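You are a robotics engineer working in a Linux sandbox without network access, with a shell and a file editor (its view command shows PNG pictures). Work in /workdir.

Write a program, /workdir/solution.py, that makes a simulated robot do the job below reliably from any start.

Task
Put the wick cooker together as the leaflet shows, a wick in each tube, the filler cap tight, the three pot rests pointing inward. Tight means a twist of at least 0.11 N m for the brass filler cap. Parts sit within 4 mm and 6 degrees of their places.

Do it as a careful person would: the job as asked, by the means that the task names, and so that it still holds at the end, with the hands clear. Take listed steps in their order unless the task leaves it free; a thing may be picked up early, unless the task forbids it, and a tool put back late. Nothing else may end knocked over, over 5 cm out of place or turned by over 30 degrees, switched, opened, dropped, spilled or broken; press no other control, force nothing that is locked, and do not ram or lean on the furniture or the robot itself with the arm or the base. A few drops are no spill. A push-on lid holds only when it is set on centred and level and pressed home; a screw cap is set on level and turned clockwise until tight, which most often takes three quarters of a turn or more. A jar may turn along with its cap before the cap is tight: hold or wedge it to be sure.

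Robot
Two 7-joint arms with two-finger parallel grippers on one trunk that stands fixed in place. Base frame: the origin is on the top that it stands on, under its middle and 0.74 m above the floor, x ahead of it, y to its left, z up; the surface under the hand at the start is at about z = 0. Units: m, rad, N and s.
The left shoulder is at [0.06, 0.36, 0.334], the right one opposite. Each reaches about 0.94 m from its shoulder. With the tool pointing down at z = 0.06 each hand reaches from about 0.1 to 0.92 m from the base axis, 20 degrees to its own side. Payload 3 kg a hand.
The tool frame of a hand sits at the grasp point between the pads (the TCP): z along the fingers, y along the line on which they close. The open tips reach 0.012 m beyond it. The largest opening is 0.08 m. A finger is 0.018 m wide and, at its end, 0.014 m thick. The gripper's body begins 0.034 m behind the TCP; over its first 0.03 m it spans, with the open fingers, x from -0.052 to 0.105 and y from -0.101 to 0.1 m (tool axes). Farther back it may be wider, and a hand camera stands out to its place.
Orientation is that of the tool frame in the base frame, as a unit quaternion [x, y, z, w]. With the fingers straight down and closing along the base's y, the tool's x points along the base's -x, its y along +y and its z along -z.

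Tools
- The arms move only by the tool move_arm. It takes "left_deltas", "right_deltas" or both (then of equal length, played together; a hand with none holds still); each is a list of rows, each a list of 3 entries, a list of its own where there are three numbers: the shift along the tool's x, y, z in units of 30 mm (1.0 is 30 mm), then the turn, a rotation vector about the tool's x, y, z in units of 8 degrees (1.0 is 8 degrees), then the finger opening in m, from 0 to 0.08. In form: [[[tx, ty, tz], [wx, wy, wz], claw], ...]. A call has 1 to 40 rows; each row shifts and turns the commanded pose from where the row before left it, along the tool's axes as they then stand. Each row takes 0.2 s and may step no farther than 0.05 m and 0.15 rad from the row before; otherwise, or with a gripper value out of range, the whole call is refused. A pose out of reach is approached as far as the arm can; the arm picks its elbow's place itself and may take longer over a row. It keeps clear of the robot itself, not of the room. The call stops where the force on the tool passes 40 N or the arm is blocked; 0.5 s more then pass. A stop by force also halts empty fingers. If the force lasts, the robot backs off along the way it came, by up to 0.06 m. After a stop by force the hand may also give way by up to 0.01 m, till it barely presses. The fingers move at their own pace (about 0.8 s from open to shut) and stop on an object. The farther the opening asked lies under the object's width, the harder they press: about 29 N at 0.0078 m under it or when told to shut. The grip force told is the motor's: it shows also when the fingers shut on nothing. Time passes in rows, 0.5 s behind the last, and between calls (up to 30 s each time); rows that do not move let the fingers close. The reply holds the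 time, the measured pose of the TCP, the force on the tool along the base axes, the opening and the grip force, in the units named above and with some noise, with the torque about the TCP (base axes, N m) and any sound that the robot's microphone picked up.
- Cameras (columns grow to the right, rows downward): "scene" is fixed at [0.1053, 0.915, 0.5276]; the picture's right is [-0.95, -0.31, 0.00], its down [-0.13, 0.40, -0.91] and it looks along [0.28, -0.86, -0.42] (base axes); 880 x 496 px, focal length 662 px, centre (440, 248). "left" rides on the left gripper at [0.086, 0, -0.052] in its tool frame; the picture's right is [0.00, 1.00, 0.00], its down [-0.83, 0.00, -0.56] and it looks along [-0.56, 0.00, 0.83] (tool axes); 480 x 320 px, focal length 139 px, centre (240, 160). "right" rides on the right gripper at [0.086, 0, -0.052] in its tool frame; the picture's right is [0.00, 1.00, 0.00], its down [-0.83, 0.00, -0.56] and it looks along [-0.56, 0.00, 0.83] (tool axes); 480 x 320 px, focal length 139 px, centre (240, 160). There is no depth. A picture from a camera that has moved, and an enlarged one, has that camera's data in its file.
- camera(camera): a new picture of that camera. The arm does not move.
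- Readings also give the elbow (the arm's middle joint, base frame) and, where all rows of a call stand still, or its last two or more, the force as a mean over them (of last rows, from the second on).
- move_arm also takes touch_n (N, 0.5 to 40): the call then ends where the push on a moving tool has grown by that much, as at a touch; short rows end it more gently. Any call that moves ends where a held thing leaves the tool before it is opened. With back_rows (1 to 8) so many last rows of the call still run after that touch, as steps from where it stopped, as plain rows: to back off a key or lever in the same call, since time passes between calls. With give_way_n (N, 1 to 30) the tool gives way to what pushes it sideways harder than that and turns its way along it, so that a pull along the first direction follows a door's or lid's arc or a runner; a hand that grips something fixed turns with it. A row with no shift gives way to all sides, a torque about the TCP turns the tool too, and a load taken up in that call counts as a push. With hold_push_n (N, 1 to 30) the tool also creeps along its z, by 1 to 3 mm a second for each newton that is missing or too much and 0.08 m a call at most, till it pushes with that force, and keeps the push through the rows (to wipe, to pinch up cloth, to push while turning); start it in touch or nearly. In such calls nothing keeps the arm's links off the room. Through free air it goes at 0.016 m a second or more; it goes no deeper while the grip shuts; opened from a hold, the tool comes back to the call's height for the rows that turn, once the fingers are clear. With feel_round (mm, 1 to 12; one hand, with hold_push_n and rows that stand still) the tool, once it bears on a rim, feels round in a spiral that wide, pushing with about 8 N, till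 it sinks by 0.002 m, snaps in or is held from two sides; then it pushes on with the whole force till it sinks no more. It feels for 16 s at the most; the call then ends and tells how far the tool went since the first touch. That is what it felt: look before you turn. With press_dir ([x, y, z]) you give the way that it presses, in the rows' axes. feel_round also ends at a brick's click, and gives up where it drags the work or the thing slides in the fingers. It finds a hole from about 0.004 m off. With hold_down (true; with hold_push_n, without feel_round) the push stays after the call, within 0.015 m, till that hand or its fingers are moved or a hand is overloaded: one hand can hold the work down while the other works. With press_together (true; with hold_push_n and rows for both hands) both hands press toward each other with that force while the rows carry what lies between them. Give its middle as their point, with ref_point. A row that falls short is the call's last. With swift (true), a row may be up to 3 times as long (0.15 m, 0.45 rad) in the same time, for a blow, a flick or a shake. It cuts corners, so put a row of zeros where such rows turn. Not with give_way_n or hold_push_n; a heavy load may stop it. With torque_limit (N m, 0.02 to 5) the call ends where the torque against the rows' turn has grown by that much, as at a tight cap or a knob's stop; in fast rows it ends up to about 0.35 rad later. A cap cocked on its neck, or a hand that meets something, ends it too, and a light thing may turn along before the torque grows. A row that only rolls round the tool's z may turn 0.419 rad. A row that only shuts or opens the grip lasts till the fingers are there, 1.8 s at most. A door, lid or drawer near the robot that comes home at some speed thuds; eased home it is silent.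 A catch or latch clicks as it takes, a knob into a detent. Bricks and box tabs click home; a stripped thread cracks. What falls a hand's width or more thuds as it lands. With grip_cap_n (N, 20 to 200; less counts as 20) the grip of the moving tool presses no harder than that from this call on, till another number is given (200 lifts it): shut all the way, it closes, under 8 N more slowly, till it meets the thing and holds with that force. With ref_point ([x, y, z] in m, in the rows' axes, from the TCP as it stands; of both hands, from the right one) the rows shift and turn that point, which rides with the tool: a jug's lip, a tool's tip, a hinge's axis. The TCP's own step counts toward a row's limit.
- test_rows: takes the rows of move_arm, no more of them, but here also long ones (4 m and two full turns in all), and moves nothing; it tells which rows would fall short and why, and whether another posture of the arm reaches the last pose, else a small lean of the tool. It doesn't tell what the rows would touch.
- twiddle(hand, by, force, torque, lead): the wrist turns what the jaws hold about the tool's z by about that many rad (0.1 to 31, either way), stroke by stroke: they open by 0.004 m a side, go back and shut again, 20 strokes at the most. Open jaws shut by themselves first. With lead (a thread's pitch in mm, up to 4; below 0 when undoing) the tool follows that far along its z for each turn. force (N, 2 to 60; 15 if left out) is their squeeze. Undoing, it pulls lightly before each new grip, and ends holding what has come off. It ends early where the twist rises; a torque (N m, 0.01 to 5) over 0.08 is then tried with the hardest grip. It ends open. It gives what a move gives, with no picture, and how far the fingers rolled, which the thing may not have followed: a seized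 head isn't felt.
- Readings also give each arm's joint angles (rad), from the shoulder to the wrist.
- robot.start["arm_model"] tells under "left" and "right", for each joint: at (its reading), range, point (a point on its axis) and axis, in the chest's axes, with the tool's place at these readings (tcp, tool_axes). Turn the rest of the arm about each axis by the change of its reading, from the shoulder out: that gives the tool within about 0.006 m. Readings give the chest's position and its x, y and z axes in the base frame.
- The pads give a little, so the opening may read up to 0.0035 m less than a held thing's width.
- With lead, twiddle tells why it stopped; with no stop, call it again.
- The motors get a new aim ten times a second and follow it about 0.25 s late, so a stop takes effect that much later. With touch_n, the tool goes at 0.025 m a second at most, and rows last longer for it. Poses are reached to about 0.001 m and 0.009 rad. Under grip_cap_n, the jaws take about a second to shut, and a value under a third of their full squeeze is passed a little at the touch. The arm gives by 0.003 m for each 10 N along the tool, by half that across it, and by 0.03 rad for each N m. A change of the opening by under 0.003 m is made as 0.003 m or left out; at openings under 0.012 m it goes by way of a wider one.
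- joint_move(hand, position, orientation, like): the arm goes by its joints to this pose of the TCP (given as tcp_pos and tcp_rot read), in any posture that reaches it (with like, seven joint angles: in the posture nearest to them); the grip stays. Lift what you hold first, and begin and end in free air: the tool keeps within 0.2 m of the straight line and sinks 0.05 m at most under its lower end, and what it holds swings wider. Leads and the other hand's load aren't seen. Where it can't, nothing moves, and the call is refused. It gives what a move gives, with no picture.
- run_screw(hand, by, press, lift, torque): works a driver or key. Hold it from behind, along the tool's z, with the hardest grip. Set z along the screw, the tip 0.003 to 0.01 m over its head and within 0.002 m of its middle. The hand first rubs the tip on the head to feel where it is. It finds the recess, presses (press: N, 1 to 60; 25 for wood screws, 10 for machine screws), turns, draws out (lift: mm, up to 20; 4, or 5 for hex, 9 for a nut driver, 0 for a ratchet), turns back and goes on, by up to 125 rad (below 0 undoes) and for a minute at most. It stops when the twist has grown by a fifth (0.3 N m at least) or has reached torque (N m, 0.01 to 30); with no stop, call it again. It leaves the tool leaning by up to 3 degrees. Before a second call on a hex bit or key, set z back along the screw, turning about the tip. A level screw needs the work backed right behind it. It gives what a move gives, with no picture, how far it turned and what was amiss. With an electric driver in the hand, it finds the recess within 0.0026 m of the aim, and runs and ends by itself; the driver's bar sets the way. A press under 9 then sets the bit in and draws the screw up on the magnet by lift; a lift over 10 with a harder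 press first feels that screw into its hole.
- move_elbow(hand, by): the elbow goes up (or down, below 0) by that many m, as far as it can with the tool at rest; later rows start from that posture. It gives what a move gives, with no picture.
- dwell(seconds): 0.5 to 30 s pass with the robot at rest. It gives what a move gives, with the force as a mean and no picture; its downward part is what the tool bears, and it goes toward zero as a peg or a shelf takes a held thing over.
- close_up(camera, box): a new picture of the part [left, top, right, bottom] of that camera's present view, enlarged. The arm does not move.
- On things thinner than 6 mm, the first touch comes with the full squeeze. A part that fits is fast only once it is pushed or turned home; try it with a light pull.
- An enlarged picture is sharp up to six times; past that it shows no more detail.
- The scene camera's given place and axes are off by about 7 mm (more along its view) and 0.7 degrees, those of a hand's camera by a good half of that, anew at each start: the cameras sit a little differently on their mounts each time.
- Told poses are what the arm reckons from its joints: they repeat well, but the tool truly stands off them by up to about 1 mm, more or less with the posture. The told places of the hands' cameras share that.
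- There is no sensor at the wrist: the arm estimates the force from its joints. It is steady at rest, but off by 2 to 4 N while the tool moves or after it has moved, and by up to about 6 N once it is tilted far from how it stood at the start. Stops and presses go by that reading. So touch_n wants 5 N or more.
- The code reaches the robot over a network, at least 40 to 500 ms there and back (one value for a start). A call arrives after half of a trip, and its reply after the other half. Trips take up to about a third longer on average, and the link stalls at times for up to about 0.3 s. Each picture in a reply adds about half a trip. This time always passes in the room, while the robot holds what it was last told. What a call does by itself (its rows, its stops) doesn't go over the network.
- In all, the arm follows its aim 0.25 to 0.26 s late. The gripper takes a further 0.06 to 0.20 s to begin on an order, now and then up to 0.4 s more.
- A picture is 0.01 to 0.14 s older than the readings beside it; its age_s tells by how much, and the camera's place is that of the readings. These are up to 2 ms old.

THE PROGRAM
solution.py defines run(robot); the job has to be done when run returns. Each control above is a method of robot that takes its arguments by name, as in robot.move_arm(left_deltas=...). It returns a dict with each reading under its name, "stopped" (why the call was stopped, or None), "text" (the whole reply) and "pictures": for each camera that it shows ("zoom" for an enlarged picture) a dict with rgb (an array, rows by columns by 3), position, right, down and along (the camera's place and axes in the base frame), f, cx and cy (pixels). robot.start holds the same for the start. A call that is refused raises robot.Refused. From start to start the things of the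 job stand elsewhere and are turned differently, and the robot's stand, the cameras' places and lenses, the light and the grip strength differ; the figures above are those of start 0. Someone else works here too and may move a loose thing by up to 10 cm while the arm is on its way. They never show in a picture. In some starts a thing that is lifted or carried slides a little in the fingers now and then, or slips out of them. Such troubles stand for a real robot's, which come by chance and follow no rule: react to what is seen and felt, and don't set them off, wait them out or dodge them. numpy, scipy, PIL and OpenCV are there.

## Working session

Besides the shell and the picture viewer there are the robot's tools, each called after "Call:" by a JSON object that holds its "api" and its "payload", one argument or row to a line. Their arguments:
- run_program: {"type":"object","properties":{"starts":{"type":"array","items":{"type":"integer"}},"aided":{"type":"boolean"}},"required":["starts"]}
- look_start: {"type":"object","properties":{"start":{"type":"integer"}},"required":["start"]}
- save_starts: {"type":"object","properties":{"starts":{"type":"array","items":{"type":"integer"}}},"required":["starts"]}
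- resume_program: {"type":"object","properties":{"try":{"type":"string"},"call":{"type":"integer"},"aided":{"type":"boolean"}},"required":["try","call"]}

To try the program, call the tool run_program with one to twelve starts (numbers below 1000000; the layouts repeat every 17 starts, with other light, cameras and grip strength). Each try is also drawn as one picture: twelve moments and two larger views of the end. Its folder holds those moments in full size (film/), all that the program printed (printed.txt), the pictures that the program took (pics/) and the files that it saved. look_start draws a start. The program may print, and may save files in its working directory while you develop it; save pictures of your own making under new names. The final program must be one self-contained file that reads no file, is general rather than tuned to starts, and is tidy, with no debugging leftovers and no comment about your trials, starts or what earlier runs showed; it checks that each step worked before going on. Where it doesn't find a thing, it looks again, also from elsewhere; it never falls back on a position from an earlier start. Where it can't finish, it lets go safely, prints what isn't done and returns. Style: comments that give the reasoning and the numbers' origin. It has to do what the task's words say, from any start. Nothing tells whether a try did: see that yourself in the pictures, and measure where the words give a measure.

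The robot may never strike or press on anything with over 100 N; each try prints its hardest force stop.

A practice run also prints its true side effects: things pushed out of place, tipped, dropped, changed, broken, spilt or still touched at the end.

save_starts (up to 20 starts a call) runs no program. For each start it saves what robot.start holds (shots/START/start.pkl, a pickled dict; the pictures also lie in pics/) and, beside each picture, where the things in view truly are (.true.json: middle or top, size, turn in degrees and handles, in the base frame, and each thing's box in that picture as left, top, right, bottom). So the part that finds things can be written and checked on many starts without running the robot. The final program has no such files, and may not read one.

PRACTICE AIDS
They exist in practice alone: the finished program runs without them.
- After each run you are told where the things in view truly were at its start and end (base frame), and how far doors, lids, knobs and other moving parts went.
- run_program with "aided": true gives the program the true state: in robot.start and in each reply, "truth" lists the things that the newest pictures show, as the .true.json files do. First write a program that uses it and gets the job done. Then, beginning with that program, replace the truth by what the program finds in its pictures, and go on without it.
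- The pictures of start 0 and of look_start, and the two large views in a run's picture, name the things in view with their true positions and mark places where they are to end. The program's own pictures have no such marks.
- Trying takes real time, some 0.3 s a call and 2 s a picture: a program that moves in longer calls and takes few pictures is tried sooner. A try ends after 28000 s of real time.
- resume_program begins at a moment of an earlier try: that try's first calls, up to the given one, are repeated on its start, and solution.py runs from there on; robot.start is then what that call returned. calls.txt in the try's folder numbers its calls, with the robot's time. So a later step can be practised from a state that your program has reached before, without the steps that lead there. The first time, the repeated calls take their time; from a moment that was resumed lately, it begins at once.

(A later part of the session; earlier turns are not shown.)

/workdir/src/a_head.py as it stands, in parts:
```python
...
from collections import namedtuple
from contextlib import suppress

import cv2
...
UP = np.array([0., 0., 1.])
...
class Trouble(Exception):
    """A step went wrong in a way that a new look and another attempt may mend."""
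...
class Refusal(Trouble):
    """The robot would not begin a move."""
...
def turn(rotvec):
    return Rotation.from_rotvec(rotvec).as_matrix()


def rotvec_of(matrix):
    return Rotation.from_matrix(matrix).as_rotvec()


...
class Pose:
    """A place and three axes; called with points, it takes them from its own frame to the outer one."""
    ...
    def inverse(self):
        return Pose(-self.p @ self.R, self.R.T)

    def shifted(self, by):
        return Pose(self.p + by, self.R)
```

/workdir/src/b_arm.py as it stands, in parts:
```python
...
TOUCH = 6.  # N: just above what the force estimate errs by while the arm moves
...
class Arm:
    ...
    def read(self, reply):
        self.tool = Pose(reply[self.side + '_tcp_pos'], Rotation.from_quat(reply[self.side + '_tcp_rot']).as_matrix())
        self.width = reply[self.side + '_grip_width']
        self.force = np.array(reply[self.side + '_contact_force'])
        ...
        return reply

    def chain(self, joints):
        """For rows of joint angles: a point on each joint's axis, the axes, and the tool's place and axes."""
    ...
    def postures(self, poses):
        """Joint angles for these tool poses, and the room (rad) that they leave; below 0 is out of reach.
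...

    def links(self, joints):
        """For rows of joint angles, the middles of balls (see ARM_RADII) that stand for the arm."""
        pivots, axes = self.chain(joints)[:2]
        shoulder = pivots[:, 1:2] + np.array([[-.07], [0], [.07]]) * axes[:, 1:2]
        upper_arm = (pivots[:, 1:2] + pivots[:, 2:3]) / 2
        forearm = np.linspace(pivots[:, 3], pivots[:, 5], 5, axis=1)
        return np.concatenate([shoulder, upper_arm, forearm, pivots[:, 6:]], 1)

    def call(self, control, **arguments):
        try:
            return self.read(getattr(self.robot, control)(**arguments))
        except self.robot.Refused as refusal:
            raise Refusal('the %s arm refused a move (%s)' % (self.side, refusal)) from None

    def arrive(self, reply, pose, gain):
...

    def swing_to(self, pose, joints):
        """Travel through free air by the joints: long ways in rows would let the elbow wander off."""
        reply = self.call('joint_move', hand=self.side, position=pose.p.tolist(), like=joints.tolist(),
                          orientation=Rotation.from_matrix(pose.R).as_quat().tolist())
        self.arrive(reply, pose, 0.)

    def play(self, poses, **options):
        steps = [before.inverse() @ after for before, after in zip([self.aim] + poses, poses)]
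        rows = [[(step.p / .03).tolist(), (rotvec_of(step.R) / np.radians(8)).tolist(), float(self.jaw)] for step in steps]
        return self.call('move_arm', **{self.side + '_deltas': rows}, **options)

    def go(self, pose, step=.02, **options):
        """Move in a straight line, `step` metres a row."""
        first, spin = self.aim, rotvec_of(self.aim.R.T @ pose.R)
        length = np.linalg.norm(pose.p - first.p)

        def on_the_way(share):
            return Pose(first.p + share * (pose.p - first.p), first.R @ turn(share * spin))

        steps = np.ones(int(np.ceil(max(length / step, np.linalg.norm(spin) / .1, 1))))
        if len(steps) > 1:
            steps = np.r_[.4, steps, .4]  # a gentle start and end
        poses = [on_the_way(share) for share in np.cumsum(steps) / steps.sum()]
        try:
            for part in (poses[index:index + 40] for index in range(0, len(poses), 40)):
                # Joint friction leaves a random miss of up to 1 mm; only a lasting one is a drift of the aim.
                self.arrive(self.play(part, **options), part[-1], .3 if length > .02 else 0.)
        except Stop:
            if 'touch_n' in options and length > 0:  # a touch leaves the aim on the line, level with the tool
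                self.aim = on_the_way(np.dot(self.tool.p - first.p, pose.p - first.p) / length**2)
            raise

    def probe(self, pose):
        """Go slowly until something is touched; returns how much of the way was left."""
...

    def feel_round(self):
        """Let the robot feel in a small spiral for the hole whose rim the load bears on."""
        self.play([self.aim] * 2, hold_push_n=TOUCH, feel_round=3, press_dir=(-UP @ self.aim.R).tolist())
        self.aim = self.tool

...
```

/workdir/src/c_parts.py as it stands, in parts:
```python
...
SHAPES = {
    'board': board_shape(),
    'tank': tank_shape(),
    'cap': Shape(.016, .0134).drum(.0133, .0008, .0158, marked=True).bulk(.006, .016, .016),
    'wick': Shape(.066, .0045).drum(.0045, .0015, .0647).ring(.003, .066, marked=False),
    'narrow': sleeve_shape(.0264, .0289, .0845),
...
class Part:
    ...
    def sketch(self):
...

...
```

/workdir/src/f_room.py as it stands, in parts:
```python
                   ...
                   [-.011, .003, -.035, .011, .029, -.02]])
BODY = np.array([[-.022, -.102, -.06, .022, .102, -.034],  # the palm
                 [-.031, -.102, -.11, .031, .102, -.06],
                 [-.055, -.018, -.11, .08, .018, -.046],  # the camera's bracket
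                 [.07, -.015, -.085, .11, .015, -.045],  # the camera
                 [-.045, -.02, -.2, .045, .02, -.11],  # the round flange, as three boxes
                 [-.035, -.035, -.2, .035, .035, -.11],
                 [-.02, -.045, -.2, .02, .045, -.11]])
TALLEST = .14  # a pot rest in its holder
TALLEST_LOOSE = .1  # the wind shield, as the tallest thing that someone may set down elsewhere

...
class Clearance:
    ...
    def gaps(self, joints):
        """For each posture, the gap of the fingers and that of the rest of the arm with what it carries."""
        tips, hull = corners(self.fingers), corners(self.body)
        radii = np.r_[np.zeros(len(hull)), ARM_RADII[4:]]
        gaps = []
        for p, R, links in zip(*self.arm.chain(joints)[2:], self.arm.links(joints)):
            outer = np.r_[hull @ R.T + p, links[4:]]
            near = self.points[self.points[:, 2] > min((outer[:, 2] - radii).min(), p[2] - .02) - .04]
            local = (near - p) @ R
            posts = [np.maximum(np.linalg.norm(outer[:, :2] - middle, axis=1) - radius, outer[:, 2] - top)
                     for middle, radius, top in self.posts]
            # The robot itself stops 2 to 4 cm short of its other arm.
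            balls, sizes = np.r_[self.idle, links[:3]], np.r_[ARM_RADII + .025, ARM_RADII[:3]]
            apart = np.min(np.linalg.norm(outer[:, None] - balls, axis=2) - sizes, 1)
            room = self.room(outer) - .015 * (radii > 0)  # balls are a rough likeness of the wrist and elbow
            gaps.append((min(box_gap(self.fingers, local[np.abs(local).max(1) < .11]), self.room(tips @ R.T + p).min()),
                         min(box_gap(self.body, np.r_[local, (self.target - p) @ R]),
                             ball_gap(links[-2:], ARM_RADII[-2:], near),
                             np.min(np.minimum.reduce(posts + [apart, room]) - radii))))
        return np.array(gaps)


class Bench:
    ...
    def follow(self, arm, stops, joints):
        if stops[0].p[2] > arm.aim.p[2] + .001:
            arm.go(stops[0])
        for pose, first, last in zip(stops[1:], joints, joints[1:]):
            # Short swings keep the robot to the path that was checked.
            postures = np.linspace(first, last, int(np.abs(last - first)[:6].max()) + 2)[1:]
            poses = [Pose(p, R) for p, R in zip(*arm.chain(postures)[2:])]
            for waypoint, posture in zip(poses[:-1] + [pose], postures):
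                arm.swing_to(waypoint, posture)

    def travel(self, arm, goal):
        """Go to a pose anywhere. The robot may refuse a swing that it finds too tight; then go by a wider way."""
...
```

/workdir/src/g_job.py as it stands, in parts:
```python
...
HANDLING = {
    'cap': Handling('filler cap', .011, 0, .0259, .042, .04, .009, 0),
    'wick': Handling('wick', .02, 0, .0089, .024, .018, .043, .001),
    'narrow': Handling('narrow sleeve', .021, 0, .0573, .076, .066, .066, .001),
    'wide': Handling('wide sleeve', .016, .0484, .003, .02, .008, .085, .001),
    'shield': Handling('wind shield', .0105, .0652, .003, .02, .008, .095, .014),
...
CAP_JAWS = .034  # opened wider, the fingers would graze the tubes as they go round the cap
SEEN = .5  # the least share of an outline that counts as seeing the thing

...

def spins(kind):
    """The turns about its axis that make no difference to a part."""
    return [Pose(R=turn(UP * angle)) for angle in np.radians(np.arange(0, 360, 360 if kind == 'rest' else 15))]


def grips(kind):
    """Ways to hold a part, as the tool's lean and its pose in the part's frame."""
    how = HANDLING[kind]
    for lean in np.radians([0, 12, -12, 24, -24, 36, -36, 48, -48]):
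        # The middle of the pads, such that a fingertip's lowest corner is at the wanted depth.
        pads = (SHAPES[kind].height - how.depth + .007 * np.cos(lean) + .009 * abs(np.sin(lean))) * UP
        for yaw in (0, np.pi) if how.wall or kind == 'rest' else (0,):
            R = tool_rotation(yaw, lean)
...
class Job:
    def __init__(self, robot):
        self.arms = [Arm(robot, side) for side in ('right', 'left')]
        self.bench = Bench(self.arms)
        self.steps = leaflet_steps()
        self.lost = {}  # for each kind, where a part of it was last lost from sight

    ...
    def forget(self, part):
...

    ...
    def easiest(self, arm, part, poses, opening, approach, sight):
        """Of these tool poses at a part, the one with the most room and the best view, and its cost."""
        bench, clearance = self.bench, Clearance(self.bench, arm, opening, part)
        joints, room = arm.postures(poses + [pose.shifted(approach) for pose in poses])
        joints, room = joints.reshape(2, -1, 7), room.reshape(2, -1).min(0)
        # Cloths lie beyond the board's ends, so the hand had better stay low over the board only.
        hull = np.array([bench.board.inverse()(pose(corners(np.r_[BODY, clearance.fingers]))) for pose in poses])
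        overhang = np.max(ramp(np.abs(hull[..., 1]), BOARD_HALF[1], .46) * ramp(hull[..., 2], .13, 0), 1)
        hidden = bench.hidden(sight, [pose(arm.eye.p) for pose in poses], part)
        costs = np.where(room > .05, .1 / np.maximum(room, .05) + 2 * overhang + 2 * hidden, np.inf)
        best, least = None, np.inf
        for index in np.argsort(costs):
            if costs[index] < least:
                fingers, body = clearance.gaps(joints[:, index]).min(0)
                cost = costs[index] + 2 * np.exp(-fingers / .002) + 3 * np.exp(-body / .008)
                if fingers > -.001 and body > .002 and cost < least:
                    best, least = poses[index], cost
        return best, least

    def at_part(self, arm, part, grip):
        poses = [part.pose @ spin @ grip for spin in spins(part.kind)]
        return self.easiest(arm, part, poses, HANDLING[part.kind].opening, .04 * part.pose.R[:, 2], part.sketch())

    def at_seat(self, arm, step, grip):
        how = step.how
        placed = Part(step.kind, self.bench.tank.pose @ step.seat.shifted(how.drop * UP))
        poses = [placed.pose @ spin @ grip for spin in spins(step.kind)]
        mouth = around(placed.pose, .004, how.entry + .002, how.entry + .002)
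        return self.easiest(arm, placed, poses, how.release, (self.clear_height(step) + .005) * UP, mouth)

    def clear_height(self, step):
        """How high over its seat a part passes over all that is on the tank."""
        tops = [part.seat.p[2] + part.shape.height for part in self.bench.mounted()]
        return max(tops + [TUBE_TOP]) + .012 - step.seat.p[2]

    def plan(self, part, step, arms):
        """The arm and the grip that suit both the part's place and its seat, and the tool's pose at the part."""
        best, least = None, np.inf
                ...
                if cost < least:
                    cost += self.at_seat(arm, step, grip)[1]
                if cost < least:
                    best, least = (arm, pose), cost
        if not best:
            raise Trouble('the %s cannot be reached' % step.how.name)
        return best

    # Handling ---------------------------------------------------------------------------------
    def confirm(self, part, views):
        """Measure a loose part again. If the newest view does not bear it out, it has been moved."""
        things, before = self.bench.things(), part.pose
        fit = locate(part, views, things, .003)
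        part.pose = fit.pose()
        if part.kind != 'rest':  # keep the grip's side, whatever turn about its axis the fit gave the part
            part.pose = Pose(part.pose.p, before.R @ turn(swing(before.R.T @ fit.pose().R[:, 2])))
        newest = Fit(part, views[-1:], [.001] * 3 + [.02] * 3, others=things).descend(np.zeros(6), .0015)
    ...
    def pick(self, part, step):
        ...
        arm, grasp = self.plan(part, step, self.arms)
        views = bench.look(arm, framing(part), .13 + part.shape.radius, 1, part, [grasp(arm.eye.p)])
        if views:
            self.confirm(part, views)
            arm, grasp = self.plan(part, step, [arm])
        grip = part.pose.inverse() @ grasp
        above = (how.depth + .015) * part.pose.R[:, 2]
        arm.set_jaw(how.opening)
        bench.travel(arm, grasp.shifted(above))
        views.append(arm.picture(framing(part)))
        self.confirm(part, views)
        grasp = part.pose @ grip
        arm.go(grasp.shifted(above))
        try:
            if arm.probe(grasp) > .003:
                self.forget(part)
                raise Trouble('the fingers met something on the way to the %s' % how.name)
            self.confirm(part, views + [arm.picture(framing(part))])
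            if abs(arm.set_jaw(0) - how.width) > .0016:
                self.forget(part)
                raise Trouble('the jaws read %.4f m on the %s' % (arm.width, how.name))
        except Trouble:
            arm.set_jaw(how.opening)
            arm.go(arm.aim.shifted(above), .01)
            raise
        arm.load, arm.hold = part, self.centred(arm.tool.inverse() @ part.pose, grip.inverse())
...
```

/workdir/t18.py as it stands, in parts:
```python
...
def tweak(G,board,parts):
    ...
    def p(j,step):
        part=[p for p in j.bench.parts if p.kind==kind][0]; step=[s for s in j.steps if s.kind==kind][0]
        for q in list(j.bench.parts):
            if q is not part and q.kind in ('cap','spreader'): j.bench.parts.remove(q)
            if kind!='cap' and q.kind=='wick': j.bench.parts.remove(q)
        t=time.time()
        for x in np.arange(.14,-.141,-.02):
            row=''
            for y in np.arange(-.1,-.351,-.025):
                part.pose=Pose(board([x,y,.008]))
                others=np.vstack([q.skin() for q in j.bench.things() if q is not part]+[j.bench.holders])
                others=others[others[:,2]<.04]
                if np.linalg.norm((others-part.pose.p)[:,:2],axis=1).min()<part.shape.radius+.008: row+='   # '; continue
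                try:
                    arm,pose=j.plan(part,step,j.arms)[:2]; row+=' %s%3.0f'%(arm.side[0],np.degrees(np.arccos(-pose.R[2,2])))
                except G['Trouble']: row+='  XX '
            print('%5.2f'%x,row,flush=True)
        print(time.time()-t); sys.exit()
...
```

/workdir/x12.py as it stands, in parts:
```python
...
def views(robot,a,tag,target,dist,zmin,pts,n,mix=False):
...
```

View /workdir/v/m.png

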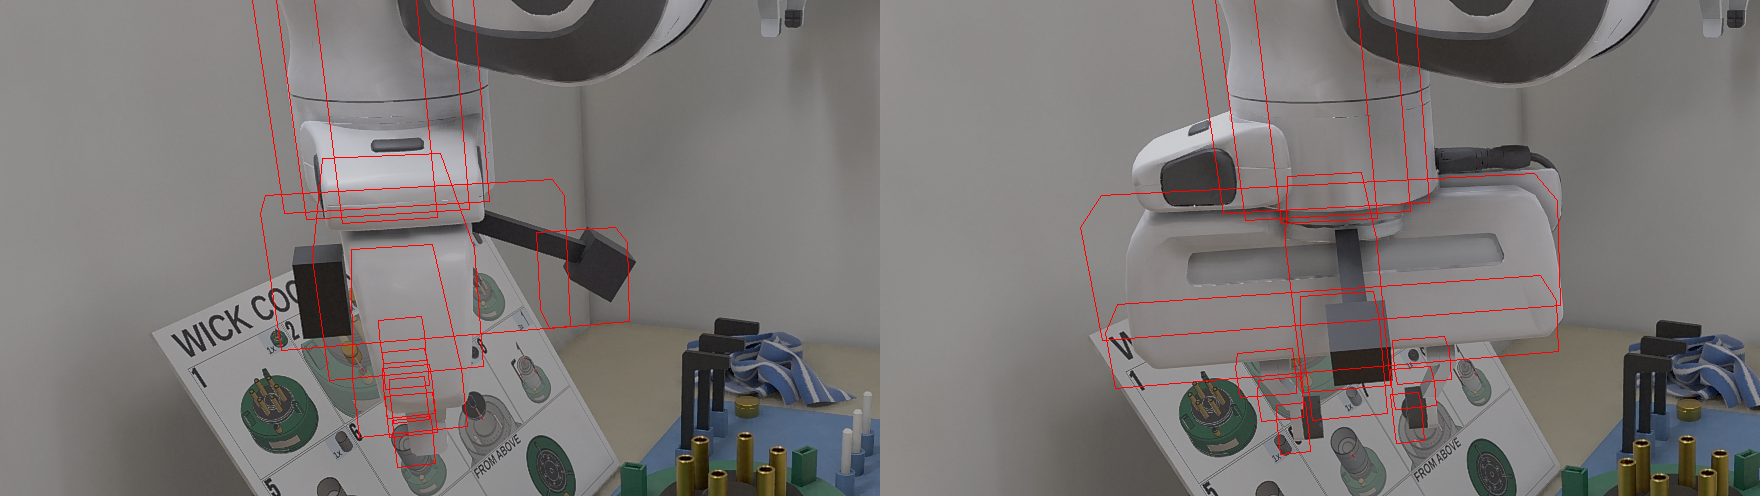

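```bash
cd /workdir && python - <<'E'
p='/workdir/src/f_room.py'; s=open(p).read()
a=s.index("BODY = np.array"); b=s.index("TALLEST = ")
s=s[:a]+'''BODY = np.array([[-.022, -.102, -.06, .022, .102, -.034],  # the palm
                 [-.031, -.102, -.11, .031, .102, -.06],
                 [-.035, -.1, -.15, .035, .1, -.11],  # the flange, with its buttons and its cable
                 [-.045, -.03, -.2, .045, .03, -.11],
                 [-.03, -.045, -.2, .03, .045, -.11],
                 [-.054, -.018, -.087, -.03, .018, -.046],  # a box on the back of the hand
                 [.03, -.007, -.105, .085, .007, -.065],  # the camera's stalk
                 [.075, -.014, -.087, .11, .014, -.049]])  # the camera
'''+s[b:]
s=s.replace('''            near = self.points[self.points[:, 2] > min((outer[:, 2] - radii).min(), p[2] - .02) - .04]
''','''            reached = np.r_[outer[:len(hull)], links[-2:], [p]]
            near = self.points[np.all((self.points > reached.min(0) - [.1, .1, .08]) & (self.points < reached.max(0) + .1), 1)]
''')
s=s.replace('''            poses = [Pose(p, R) for p, R in zip(*arm.chain(postures)[2:])]
            for waypoint, posture in zip(poses[:-1] + [pose], postures):
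                arm.swing_to(waypoint, posture)
''','''            for waypoint, posture in zip(arm.poses(postures)[:-1] + [pose], postures):
                arm.swing_to(waypoint, posture)
''')
open(p,'w').write(s)
p='/workdir/src/b_arm.py'; s=open(p).read()
a=s.index("    def swing_to"); b=s.index("    def go(")
s=s[:a]+'''    def swing_to(self, pose, joints):
        """Travel through free air by the joints, since long ways in rows let the elbow wander off.

        Joint moves keep a wider berth round the trunk than rows do; there, rows trace the same way.
        """
        try:
            reply = self.call('joint_move', hand=self.side, position=pose.p.tolist(), like=joints.tolist(),
                              orientation=Rotation.from_matrix(pose.R).as_quat().tolist())
        except Refusal:
            shares = (1 - np.cos(np.linspace(0, np.pi, 41)[1:-1, None])) / 2
            poses = self.poses(self.joints + shares * (joints - self.joints)) + [pose]
            if 'every row is in reach' not in self.call('test_rows', **self.rows(poses))['text']:
                raise
            reply = self.call('move_arm', **self.rows(poses))
        self.arrive(reply, pose, 0.)

    def rows(self, poses):
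        steps = [before.inverse() @ after for before, after in zip([self.aim] + poses, poses)]
        return {self.side + '_deltas': [[(step.p / .03).tolist(), (rotvec_of(step.R) / np.radians(8)).tolist(),
                                         float(self.jaw)] for step in steps]}

'''+s[b:]
s=s.replace("self.arrive(self.play(part, **options), part[-1]","self.arrive(self.call('move_arm', **self.rows(part), **options), part[-1]")
s=s.replace("self.play([self.aim] * 2, hold_push_n=TOUCH, feel_round=3, press_dir=(-UP @ self.aim.R).tolist())","self.call('move_arm', **self.rows([self.aim] * 2), hold_push_n=TOUCH, feel_round=3,\n                  press_dir=(-UP @ self.aim.R).tolist())")
s=s.replace('''    def links(self, joints):''','''    def poses(self, joints):
        return [Pose(p, R) for p, R in zip(*self.chain(joints)[2:])]

    def links(self, joints):''')
s=s.replace('''            return self.read(getattr(self.robot, control)(**arguments))
        except self.robot.Refused as refusal:
            raise Refusal('the %s arm refused a move (%s)' % (self.side, refusal)) from None
''','''            reply = getattr(self.robot, control)(**arguments)
        except self.robot.Refused as refusal:
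            raise Refusal('the %s arm refused a move (%s)' % (self.side, refusal)) from None
        return self.read(reply) if self.side + '_tcp_pos' in reply else reply
''')
open(p,'w').write(s)

p='/workdir/src/g_job.py'; s=open(p).read()
s=s.replace('''def spins(kind):
    """The turns about its axis that make no difference to a part."""
    return [Pose(R=turn(UP * angle)) for angle in np.radians(np.arange(0, 360, 360 if kind == 'rest' else 15))]


def grips(kind):
    """Ways to hold a part, as the tool's lean and its pose in the part's frame."""
    how = HANDLING[kind]
    for lean in np.radians([0, 12, -12, 24, -24, 36, -36, 48, -48]):
        # The middle of the pads, such that a fingertip's lowest corner is at the wanted depth.
        pads = (SHAPES[kind].height - how.depth + .007 * np.cos(lean) + .009 * abs(np.sin(lean))) * UP
''','''def spins(kind, fine=False):
    """The turns about its axis that make no difference to a part."""
    return [Pose(R=turn(UP * angle)) for angle in np.radians(np.arange(0, 360, 360 if kind == 'rest' else 3 if fine else 15))]


def grips(kind, fine=False):
    """Ways to hold a part, as the tool's lean and its pose in the part's frame; fine ones are for tight spots."""
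    how = HANDLING[kind]
    depth = max(how.depth - .005, .007) if fine else how.depth
    for lean in np.radians(sorted(np.arange(-48, 49, 8 if fine else 12), key=abs)):
        # The middle of the pads, such that a fingertip's lowest corner is at the wanted depth.
        pads = (SHAPES[kind].height - depth + .007 * np.cos(lean) + .009 * abs(np.sin(lean))) * UP
''')
s=s.replace('''        joints, room = arm.postures(poses + [pose.shifted(approach) for pose in poses])
        joints, room = joints.reshape(2, -1, 7), room.reshape(2, -1).min(0)
''','''        joints, room = arm.postures([pose.shifted(share * approach) for share in (0, .5, 1) for pose in poses])
        joints, room = joints.reshape(3, -1, 7), room.reshape(3, -1).min(0)
''')
s=s.replace('''        best, least = None, np.inf
        for index in np.argsort(costs):
            if costs[index] < least:
                fingers''','''        for side, failed in self.failures:
            if side == arm.side:
                costs += [4 * np.exp(-np.sum((pose(PROBES) - failed(PROBES))**2) / .08**2) for pose in poses]
        best, least = None, np.inf
        for index in np.argsort(costs):
            if costs[index] < least and clearance.gaps(joints[:1, index]).min() > -.001:
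                fingers''')
s=s.replace('''    def at_part(self, arm, part, grip):
        poses = [part.pose @ spin @ grip for spin in spins(part.kind)]
        return self.easiest(arm, part, poses, HANDLING[part.kind].opening, .04 * part.pose.R[:, 2], part.sketch())
''','''    def at_part(self, arm, part, grip, fine):
        poses = [part.pose @ spin @ grip for spin in spins(part.kind, fine)]
        approach = .03 * part.pose.R[:, 2] + .04 * UP
        return self.easiest(arm, part, poses, HANDLING[part.kind].opening, approach, part.sketch())
''')
a=s.index("        best, least = None, np.inf\n        for lean, grip in grips"); b=s.index("    # Handling ---")
s=s[:a]+'''        best, least = None, np.inf
        for fine in (False, True):
            for (lean, grip), arm in product(grips(part.kind, fine), arms):
                cost = 2.5 * abs(lean) + 1.5 * np.linalg.norm((part.pose.p - arm.pivots[0])[:2]) + .5 * fine
                if cost < least:
                    pose, at_part = self.at_part(arm, part, grip, fine)
                    cost += at_part
                if cost < least:
                    cost += self.at_seat(arm, step, grip)[1]
                if cost < least:
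                    best, least = (arm, pose), cost
            if least < 6:  # more means a gap of a few millimetres, or a pose that has failed before
                break
        if not best:
            raise Trouble('the %s cannot be reached' % step.how.name)
        return best

    @contextmanager
    def attempt(self, arm, pose):
        """Remember a pose that the arm could not get to, so that the next plan differs."""
        try:
            yield
        except Trouble:
            self.failures.append((arm.side, pose))
            raise

'''+s[b:]
s=s.replace('''        bench.travel(arm, grasp.shifted(above))
        views.append''','''        with self.attempt(arm, grasp):
            bench.travel(arm, grasp.shifted(above))
        views.append''')
s=s.replace('''            if arm.probe(grasp) > .003:
                self.forget(part)
''','''            if arm.probe(grasp) > .003:
                self.failures.append((arm.side, grasp))
                self.forget(part)
''')
s=s.replace('''        self.lost = {}''','''        self.failures = []  # an arm's side and a tool pose that it did not get to
        self.lost = {}''')
s=s.replace("SEEN = .5 ","PROBES = np.array([[0, 0, -.15], [.08, 0, 0]])  # points of the tool by which two poses are compared\nSEEN = .5 ")
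open(p,'w').write(s)
p='/workdir/src/a_head.py'; s=open(p).read()
s=s.replace('from contextlib import suppress\n','from contextlib import contextmanager, suppress\nfrom itertools import product\n')
open(p,'w').write(s)
E
sed -i 's/np.degrees(np.arccos(-pose.R\[2,2\]))/np.degrees(np.arccos(min(1,-pose.R[2,2])))/; s/np.arange(.14,-.141,-.02)/np.arange(.06,-.021,-.02)/; s/np.arange(-.1,-.351,-.025)/np.arange(-.15,-.29,-.018)/' t18.py
export OMP_NUM_THREADS=1; timeout 560 python t18.py 4 cap > v/o1.txt 2>&1 & timeout 560 python t18.py 4 spreader > v/o2.txt 2>&1; wait; cat v/o1.txt v/o2.txt
```

```text
 0.06   XX   XX   XX   XX   XX  l 40  XX   XX 
 0.04   XX   XX   XX   XX   XX  l 24  XX  r 32
 0.02   XX   XX   XX  l 16 l 16 l 12 l 16 l 24
-0.00   XX  l 16  XX  l  8 l 12 l 12 l  8 l 12
-0.02   XX   XX   XX  r  8 l  0 l  0 l  0 l  0
257.540251493454
 0.06    #    #    #    #    #    #    #    # 
 0.04   XX   XX  l 48 l 32  XX  l 36 l 32 r 32
 0.02  l 48 l 16 l 16 l 24 l 24 l 24 l 24 l 24
-0.00  r 12 r 12 r 24 l 12 l 12 l 12 l 12 l 24
-0.02    #    #    #    #    #    #    #    # 
90.91265368461609
```

```bash
cd /workdir && ls && wc -l src/*.py
```

```text
ba1.py
build.py
corr0L.npy
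corr0R.npy
data.py
debug_tail.py
dev.py
dryall.sh
fake.py
geo.py
lg.py
lg2.py
m1.py
m2.py
m3.py
m4.py
mont.py
old_arm.py
ov.py
pics
replay.py
runs
shots
solution.py
src
src_bak1
start0
t1.py
t10.py
t11.py
t12.py
t13.py
t14.py
t15.py
t16.py
t17.py
t18.py
t19.py
t2.py
t3.py
t4.py
t5.py
t6.py
t7.py
t8.py
t9.py
truth_all.txt
v
x10.py
x12.py
x14.py
x15.py
x20.py
x21.py
x22.py
x23.py
x30.py
x31.py
x32.py
xb.py
xhead.py
xlib.py
   81 src/a_head.py
  191 src/b_arm.py
  158 src/c_parts.py
  204 src/d_see.py
  145 src/e_find.py
  215 src/f_room.py
  481 src/g_job.py
 1475 total
```

```bash
cd /workdir && cat src/a_head.py src/b_arm.py
```

```text
"""Puts the wick cooker together."""
from collections import namedtuple
from contextlib import contextmanager, suppress
from itertools import product

import cv2
import numpy as np
from scipy.optimize import least_squares
from scipy.spatial.transform import Rotation

UP = np.array([0., 0., 1.])
OPEN = .08


class Trouble(Exception):
    """A step went wrong in a way that a new look and another attempt may mend."""


class Stop(Trouble):
    """The robot ended a move early."""


class Refusal(Trouble):
    """The robot would not begin a move."""


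# ----------------------------------------------------------------------------------------------
# Geometry
# ----------------------------------------------------------------------------------------------
def unit(v):
    return v / np.maximum(np.linalg.norm(v, axis=-1, keepdims=True), 1e-12)


def ramp(value, zero, one):
    return np.clip((value - zero) / (one - zero), 0, 1)


def wrap(angle):
    return (angle + np.pi) % (2 * np.pi) - np.pi


def turn(rotvec):
    return Rotation.from_rotvec(rotvec).as_matrix()


def rotvec_of(matrix):
    return Rotation.from_matrix(matrix).as_rotvec()


def swing(axis):
    """The rotation vector of the shortest turn from straight up to this axis."""
    side = np.cross(UP, axis)
    return unit(side) * np.arctan2(np.linalg.norm(side), axis[2])


def heading(angle):
    return np.stack([np.cos(angle), np.sin(angle), np.zeros_like(angle)], -1)


def tool_rotation(yaw, lean=0.):
    """Fingers down with the camera looking towards `yaw`; a lean swings the fingers that way too."""
    return turn(UP * yaw) @ turn([0., -lean, 0.]) @ np.diag([-1., 1., -1.])


class Pose:
    """A place and three axes; called with points, it takes them from its own frame to the outer one."""

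    def __init__(self, p=(0., 0., 0.), R=np.eye(3)):
        self.p, self.R = np.array(p, float), np.array(R, float)

    def __call__(self, points):
        return np.asarray(points) @ self.R.T + self.p

    def __matmul__(self, other):
        return Pose(self(other.p), self.R @ other.R)

    def inverse(self):
        return Pose(-self.p @ self.R, self.R.T)

    def shifted(self, by):
        return Pose(self.p + by, self.R)
# ----------------------------------------------------------------------------------------------
# Arms
# ----------------------------------------------------------------------------------------------
TOUCH = 6.  # N: just above what the force estimate errs by while the arm moves
# Three balls across the shoulder, one in the upper arm, five from the elbow to the wrist, one at the last joint.
ARM_RADII = np.array([.062, .062, .062, .065, .085, .075, .075, .075, .075, .056])


class Arm:
    """One arm: its kinematics, and moves to poses in the base frame.

    Rows count from the commanded pose, which the robot does not tell, so it is tracked here (`aim`).
    """

    def __init__(self, robot, side):
        self.robot, self.side = robot, side
        start = robot.start
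        model = {key: np.array(value) for key, value in start['arm_model'][side].items()}
        chest = Pose(start['chest position'], np.array(start['chest axes']).T)
        self.model_joints, self.limits = model['at'], model['range']
        self.pivots, self.axes = chest(model['point']), unit(model['axis'] @ chest.R.T)
        self.model_tool = chest @ Pose(model['tcp'], Rotation.from_matrix(model['tool_axes'].T).as_matrix())
        self.read(start)
        self.aim = self.tool
        self.jaw = min(self.width, OPEN)
        self.load, self.hold = None, None  # the part in the fingers, and its pose in the tool frame
        self.source = None  # the tool's pose when it took that part
        self.mount = np.zeros(6)  # the camera's true shift and turn against its told place
        self.cast = np.zeros(3)
        self.eye = self.tool.inverse() @ camera_pose(start['pictures'][side])
        self.lens = View(start['pictures'][side], self)

    def read(self, reply):
        self.tool = Pose(reply[self.side + '_tcp_pos'], Rotation.from_quat(reply[self.side + '_tcp_rot']).as_matrix())
        self.width = reply[self.side + '_grip_width']
        self.force = np.array(reply[self.side + '_contact_force'])
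        self.torque = np.array(reply[self.side + '_ft_torque'])
        self.joints = np.array(reply[self.side + '_joint angles'])
        return reply

    def chain(self, joints):
        """For rows of joint angles: a point on each joint's axis, the axes, and the tool's place and axes."""
        R, shift = np.tile(np.eye(3), (len(joints), 1, 1)), np.zeros((len(joints), 3))
        pivots, axes = [], []
        for j in range(7):
            pivots.append(R @ self.pivots[j] + shift)
            axes.append(R @ self.axes[j])
            step = turn(axes[j] * (joints[:, j, None] - self.model_joints[j]))
            R, shift = step @ R, np.einsum('nij,nj->ni', step, shift - pivots[j]) + pivots[j]
        return np.stack(pivots, 1), np.stack(axes, 1), R @ self.model_tool.p + shift, R @ self.model_tool.R

    def postures(self, poses):
        """Joint angles for these tool poses, and the room (rad) that they leave; below 0 is out of reach.

        A weak spring holds the third and fifth joints near 0, so that the elbow stands upright; only
        where the forearm would pass the trunk's mast, at the origin, is the elbow swung away from it.
        """
        goal_p, goal_R = np.array([pose.p for pose in poses]), np.array([pose.R for pose in poses])
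        reach = goal_p - .2 * goal_R[:, :, 2] - self.pivots[0]
        joints = np.tile([0., 0., 0., 2.2, 0., 1.1, 0.], (len(poses), 1))
        joints[:, 0] = np.arctan2(reach[:, 1], reach[:, 0]) * self.axes[0, 2]
        way, mast = unit(reach * [1, 1, 0]), -self.pivots[0] * [1, 1, 0]
        aside = np.cross(way, mast)[:, 2]
        relaxed = np.zeros_like(joints)
        relaxed[:, 2] = np.sign(aside * self.axes[2, 2]) * ramp(np.abs(aside), .19, .09) * (way @ mast > 0)
        for step, stiffness in enumerate(np.geomspace(1e-2, 1e-6, 16)):
            pivots, axes, p, R = self.chain(joints)
            miss = np.c_[goal_p - p, .3 * rotvec_of(goal_R @ R.transpose(0, 2, 1))]
            if step == 0:
                joints[:, 6] += np.einsum('ni,ni->n', miss[:, 3:] / .3, axes[:, 6])
                continue
            J = np.concatenate([np.cross(axes, p[:, None] - pivots), .3 * axes], 2)
            spring = stiffness * np.array([0, 0, 8, 0, 1, 0, 0])
            change = np.linalg.solve(J @ J.transpose(0, 2, 1) + np.diag(spring + stiffness / 4),
                                     J @ miss[:, :, None] + (spring * (relaxed - joints))[:, :, None])[:, :, 0]
            joints += change / np.maximum(1, np.abs(change).max(1, keepdims=True) / .5)
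        middle = self.limits[6].mean()
        joints[:, 6] = middle + wrap(joints[:, 6] - middle)
        room = np.minimum(joints - self.limits[:, 0], self.limits[:, 1] - joints).min(1)
        # Keep off the stretched elbow and the twisted forearm, where small moves need large turns.
        room = np.minimum.reduce([room, joints[:, 3] - .7, 1.5 - np.abs(joints[:, 4]), 1.5 - np.abs(joints[:, 2])])
        return joints, np.where(np.linalg.norm(miss, axis=1) < .001, room, -1.)

    def poses(self, joints):
        return [Pose(p, R) for p, R in zip(*self.chain(joints)[2:])]

    def links(self, joints):
        """For rows of joint angles, the middles of balls (see ARM_RADII) that stand for the arm."""
        pivots, axes = self.chain(joints)[:2]
        shoulder = pivots[:, 1:2] + np.array([[-.07], [0], [.07]]) * axes[:, 1:2]
        upper_arm = (pivots[:, 1:2] + pivots[:, 2:3]) / 2
        forearm = np.linspace(pivots[:, 3], pivots[:, 5], 5, axis=1)
        return np.concatenate([shoulder, upper_arm, forearm, pivots[:, 6:]], 1)

    def call(self, control, **arguments):
        try:
            reply = getattr(self.robot, control)(**arguments)
        except self.robot.Refused as refusal:
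            raise Refusal('the %s arm refused a move (%s)' % (self.side, refusal)) from None
        return self.read(reply) if self.side + '_tcp_pos' in reply else reply

    def arrive(self, reply, pose, gain):
        miss, twist = self.tool.p - pose.p, rotvec_of(pose.R.T @ self.tool.R)
        if reply['stopped'] or np.linalg.norm(miss) > .005 or np.linalg.norm(twist) > .04:
            self.aim = self.tool
            raise Stop('the %s arm stopped (%s)' % (self.side, reply['stopped'] or 'it fell short'))
        self.aim = Pose(pose.p + gain * miss, pose.R @ turn(gain * twist))

    def swing_to(self, pose, joints):
        """Travel through free air by the joints, since long ways in rows let the elbow wander off.

        Joint moves keep a wider berth round the trunk than rows do; there, rows trace the same way.
        """
        try:
            reply = self.call('joint_move', hand=self.side, position=pose.p.tolist(), like=joints.tolist(),
                              orientation=Rotation.from_matrix(pose.R).as_quat().tolist())
        except Refusal:
            shares = (1 - np.cos(np.linspace(0, np.pi, 41)[1:-1, None])) / 2
            poses = self.poses(self.joints + shares * (joints - self.joints)) + [pose]
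            if 'every row is in reach' not in self.call('test_rows', **self.rows(poses))['text']:
                raise
            reply = self.call('move_arm', **self.rows(poses))
        self.arrive(reply, pose, 0.)

    def rows(self, poses):
        steps = [before.inverse() @ after for before, after in zip([self.aim] + poses, poses)]
        return {self.side + '_deltas': [[(step.p / .03).tolist(), (rotvec_of(step.R) / np.radians(8)).tolist(),
                                         float(self.jaw)] for step in steps]}

    def go(self, pose, step=.02, **options):
        """Move in a straight line, `step` metres a row."""
        first, spin = self.aim, rotvec_of(self.aim.R.T @ pose.R)
        length = np.linalg.norm(pose.p - first.p)

        def on_the_way(share):
            return Pose(first.p + share * (pose.p - first.p), first.R @ turn(share * spin))

        steps = np.ones(int(np.ceil(max(length / step, np.linalg.norm(spin) / .1, 1))))
        if len(steps) > 1:
            steps = np.r_[.4, steps, .4]  # a gentle start and end
        poses = [on_the_way(share) for share in np.cumsum(steps) / steps.sum()]
        try:
            for part in (poses[index:index + 40] for index in range(0, len(poses), 40)):
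                # Joint friction leaves a random miss of up to 1 mm; only a lasting one is a drift of the aim.
                self.arrive(self.call('move_arm', **self.rows(part), **options), part[-1], .3 if length > .02 else 0.)
        except Stop:
            if 'touch_n' in options and length > 0:  # a touch leaves the aim on the line, level with the tool
                self.aim = on_the_way(np.dot(self.tool.p - first.p, pose.p - first.p) / length**2)
            raise

    def probe(self, pose):
        """Go slowly until something is touched; returns how much of the way was left."""
        with suppress(Stop):
            self.go(pose, .005, touch_n=TOUCH)
        return np.linalg.norm(self.tool.p - pose.p)

    def feel_round(self):
        """Let the robot feel in a small spiral for the hole whose rim the load bears on."""
        self.call('move_arm', **self.rows([self.aim] * 2), hold_push_n=TOUCH, feel_round=3,
                  press_dir=(-UP @ self.aim.R).tolist())
        self.aim = self.tool

    def twiddle(self, angle, torque):
        """Turn a screw cap on by one stroke; returns how far the fingers rolled and whether the torque was reached."""
        reply = self.call('twiddle', hand=self.side, by=float(angle), force=15, torque=torque, lead=1.5)
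        self.aim = self.tool
        if reply['stopped'] and 'twist' not in reply['stopped']:
            raise Stop('the %s arm stopped (%s)' % (self.side, reply['stopped']))
        return reply['fingers rolled'], bool(reply['stopped'])

    def set_jaw(self, opening):
        self.jaw = opening
        self.go(self.aim)
        return self.width

    def picture(self, points=None):
        """A view from where the hand is, enlarged as far as these points allow."""
        size, share = np.array(self.lens.logs.shape[1::-1]), 1.
        if points is not None:
            at = self.lens.pixels(self.lens.tool(self.tool.inverse()(points)))
            at = np.clip(at, 0, size)
            share = max((np.ptp(at, axis=0) / size).max(), 1 / 6)  # past six times there is no more detail
        if share < .95:
            span = np.ceil(share * size).astype(int)
            corner = np.clip((at.min(0) + at.max(0) - span) / 2, 0, size - span).astype(int)
            picture = self.robot.close_up(camera=self.side, box=np.r_[corner, corner + span].tolist())['pictures']['zoom']
        else:
            picture = self.robot.camera(camera=self.side)['pictures'][self.side]
        view = View(picture, self)
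        self.tool = view.tool
        return view
```

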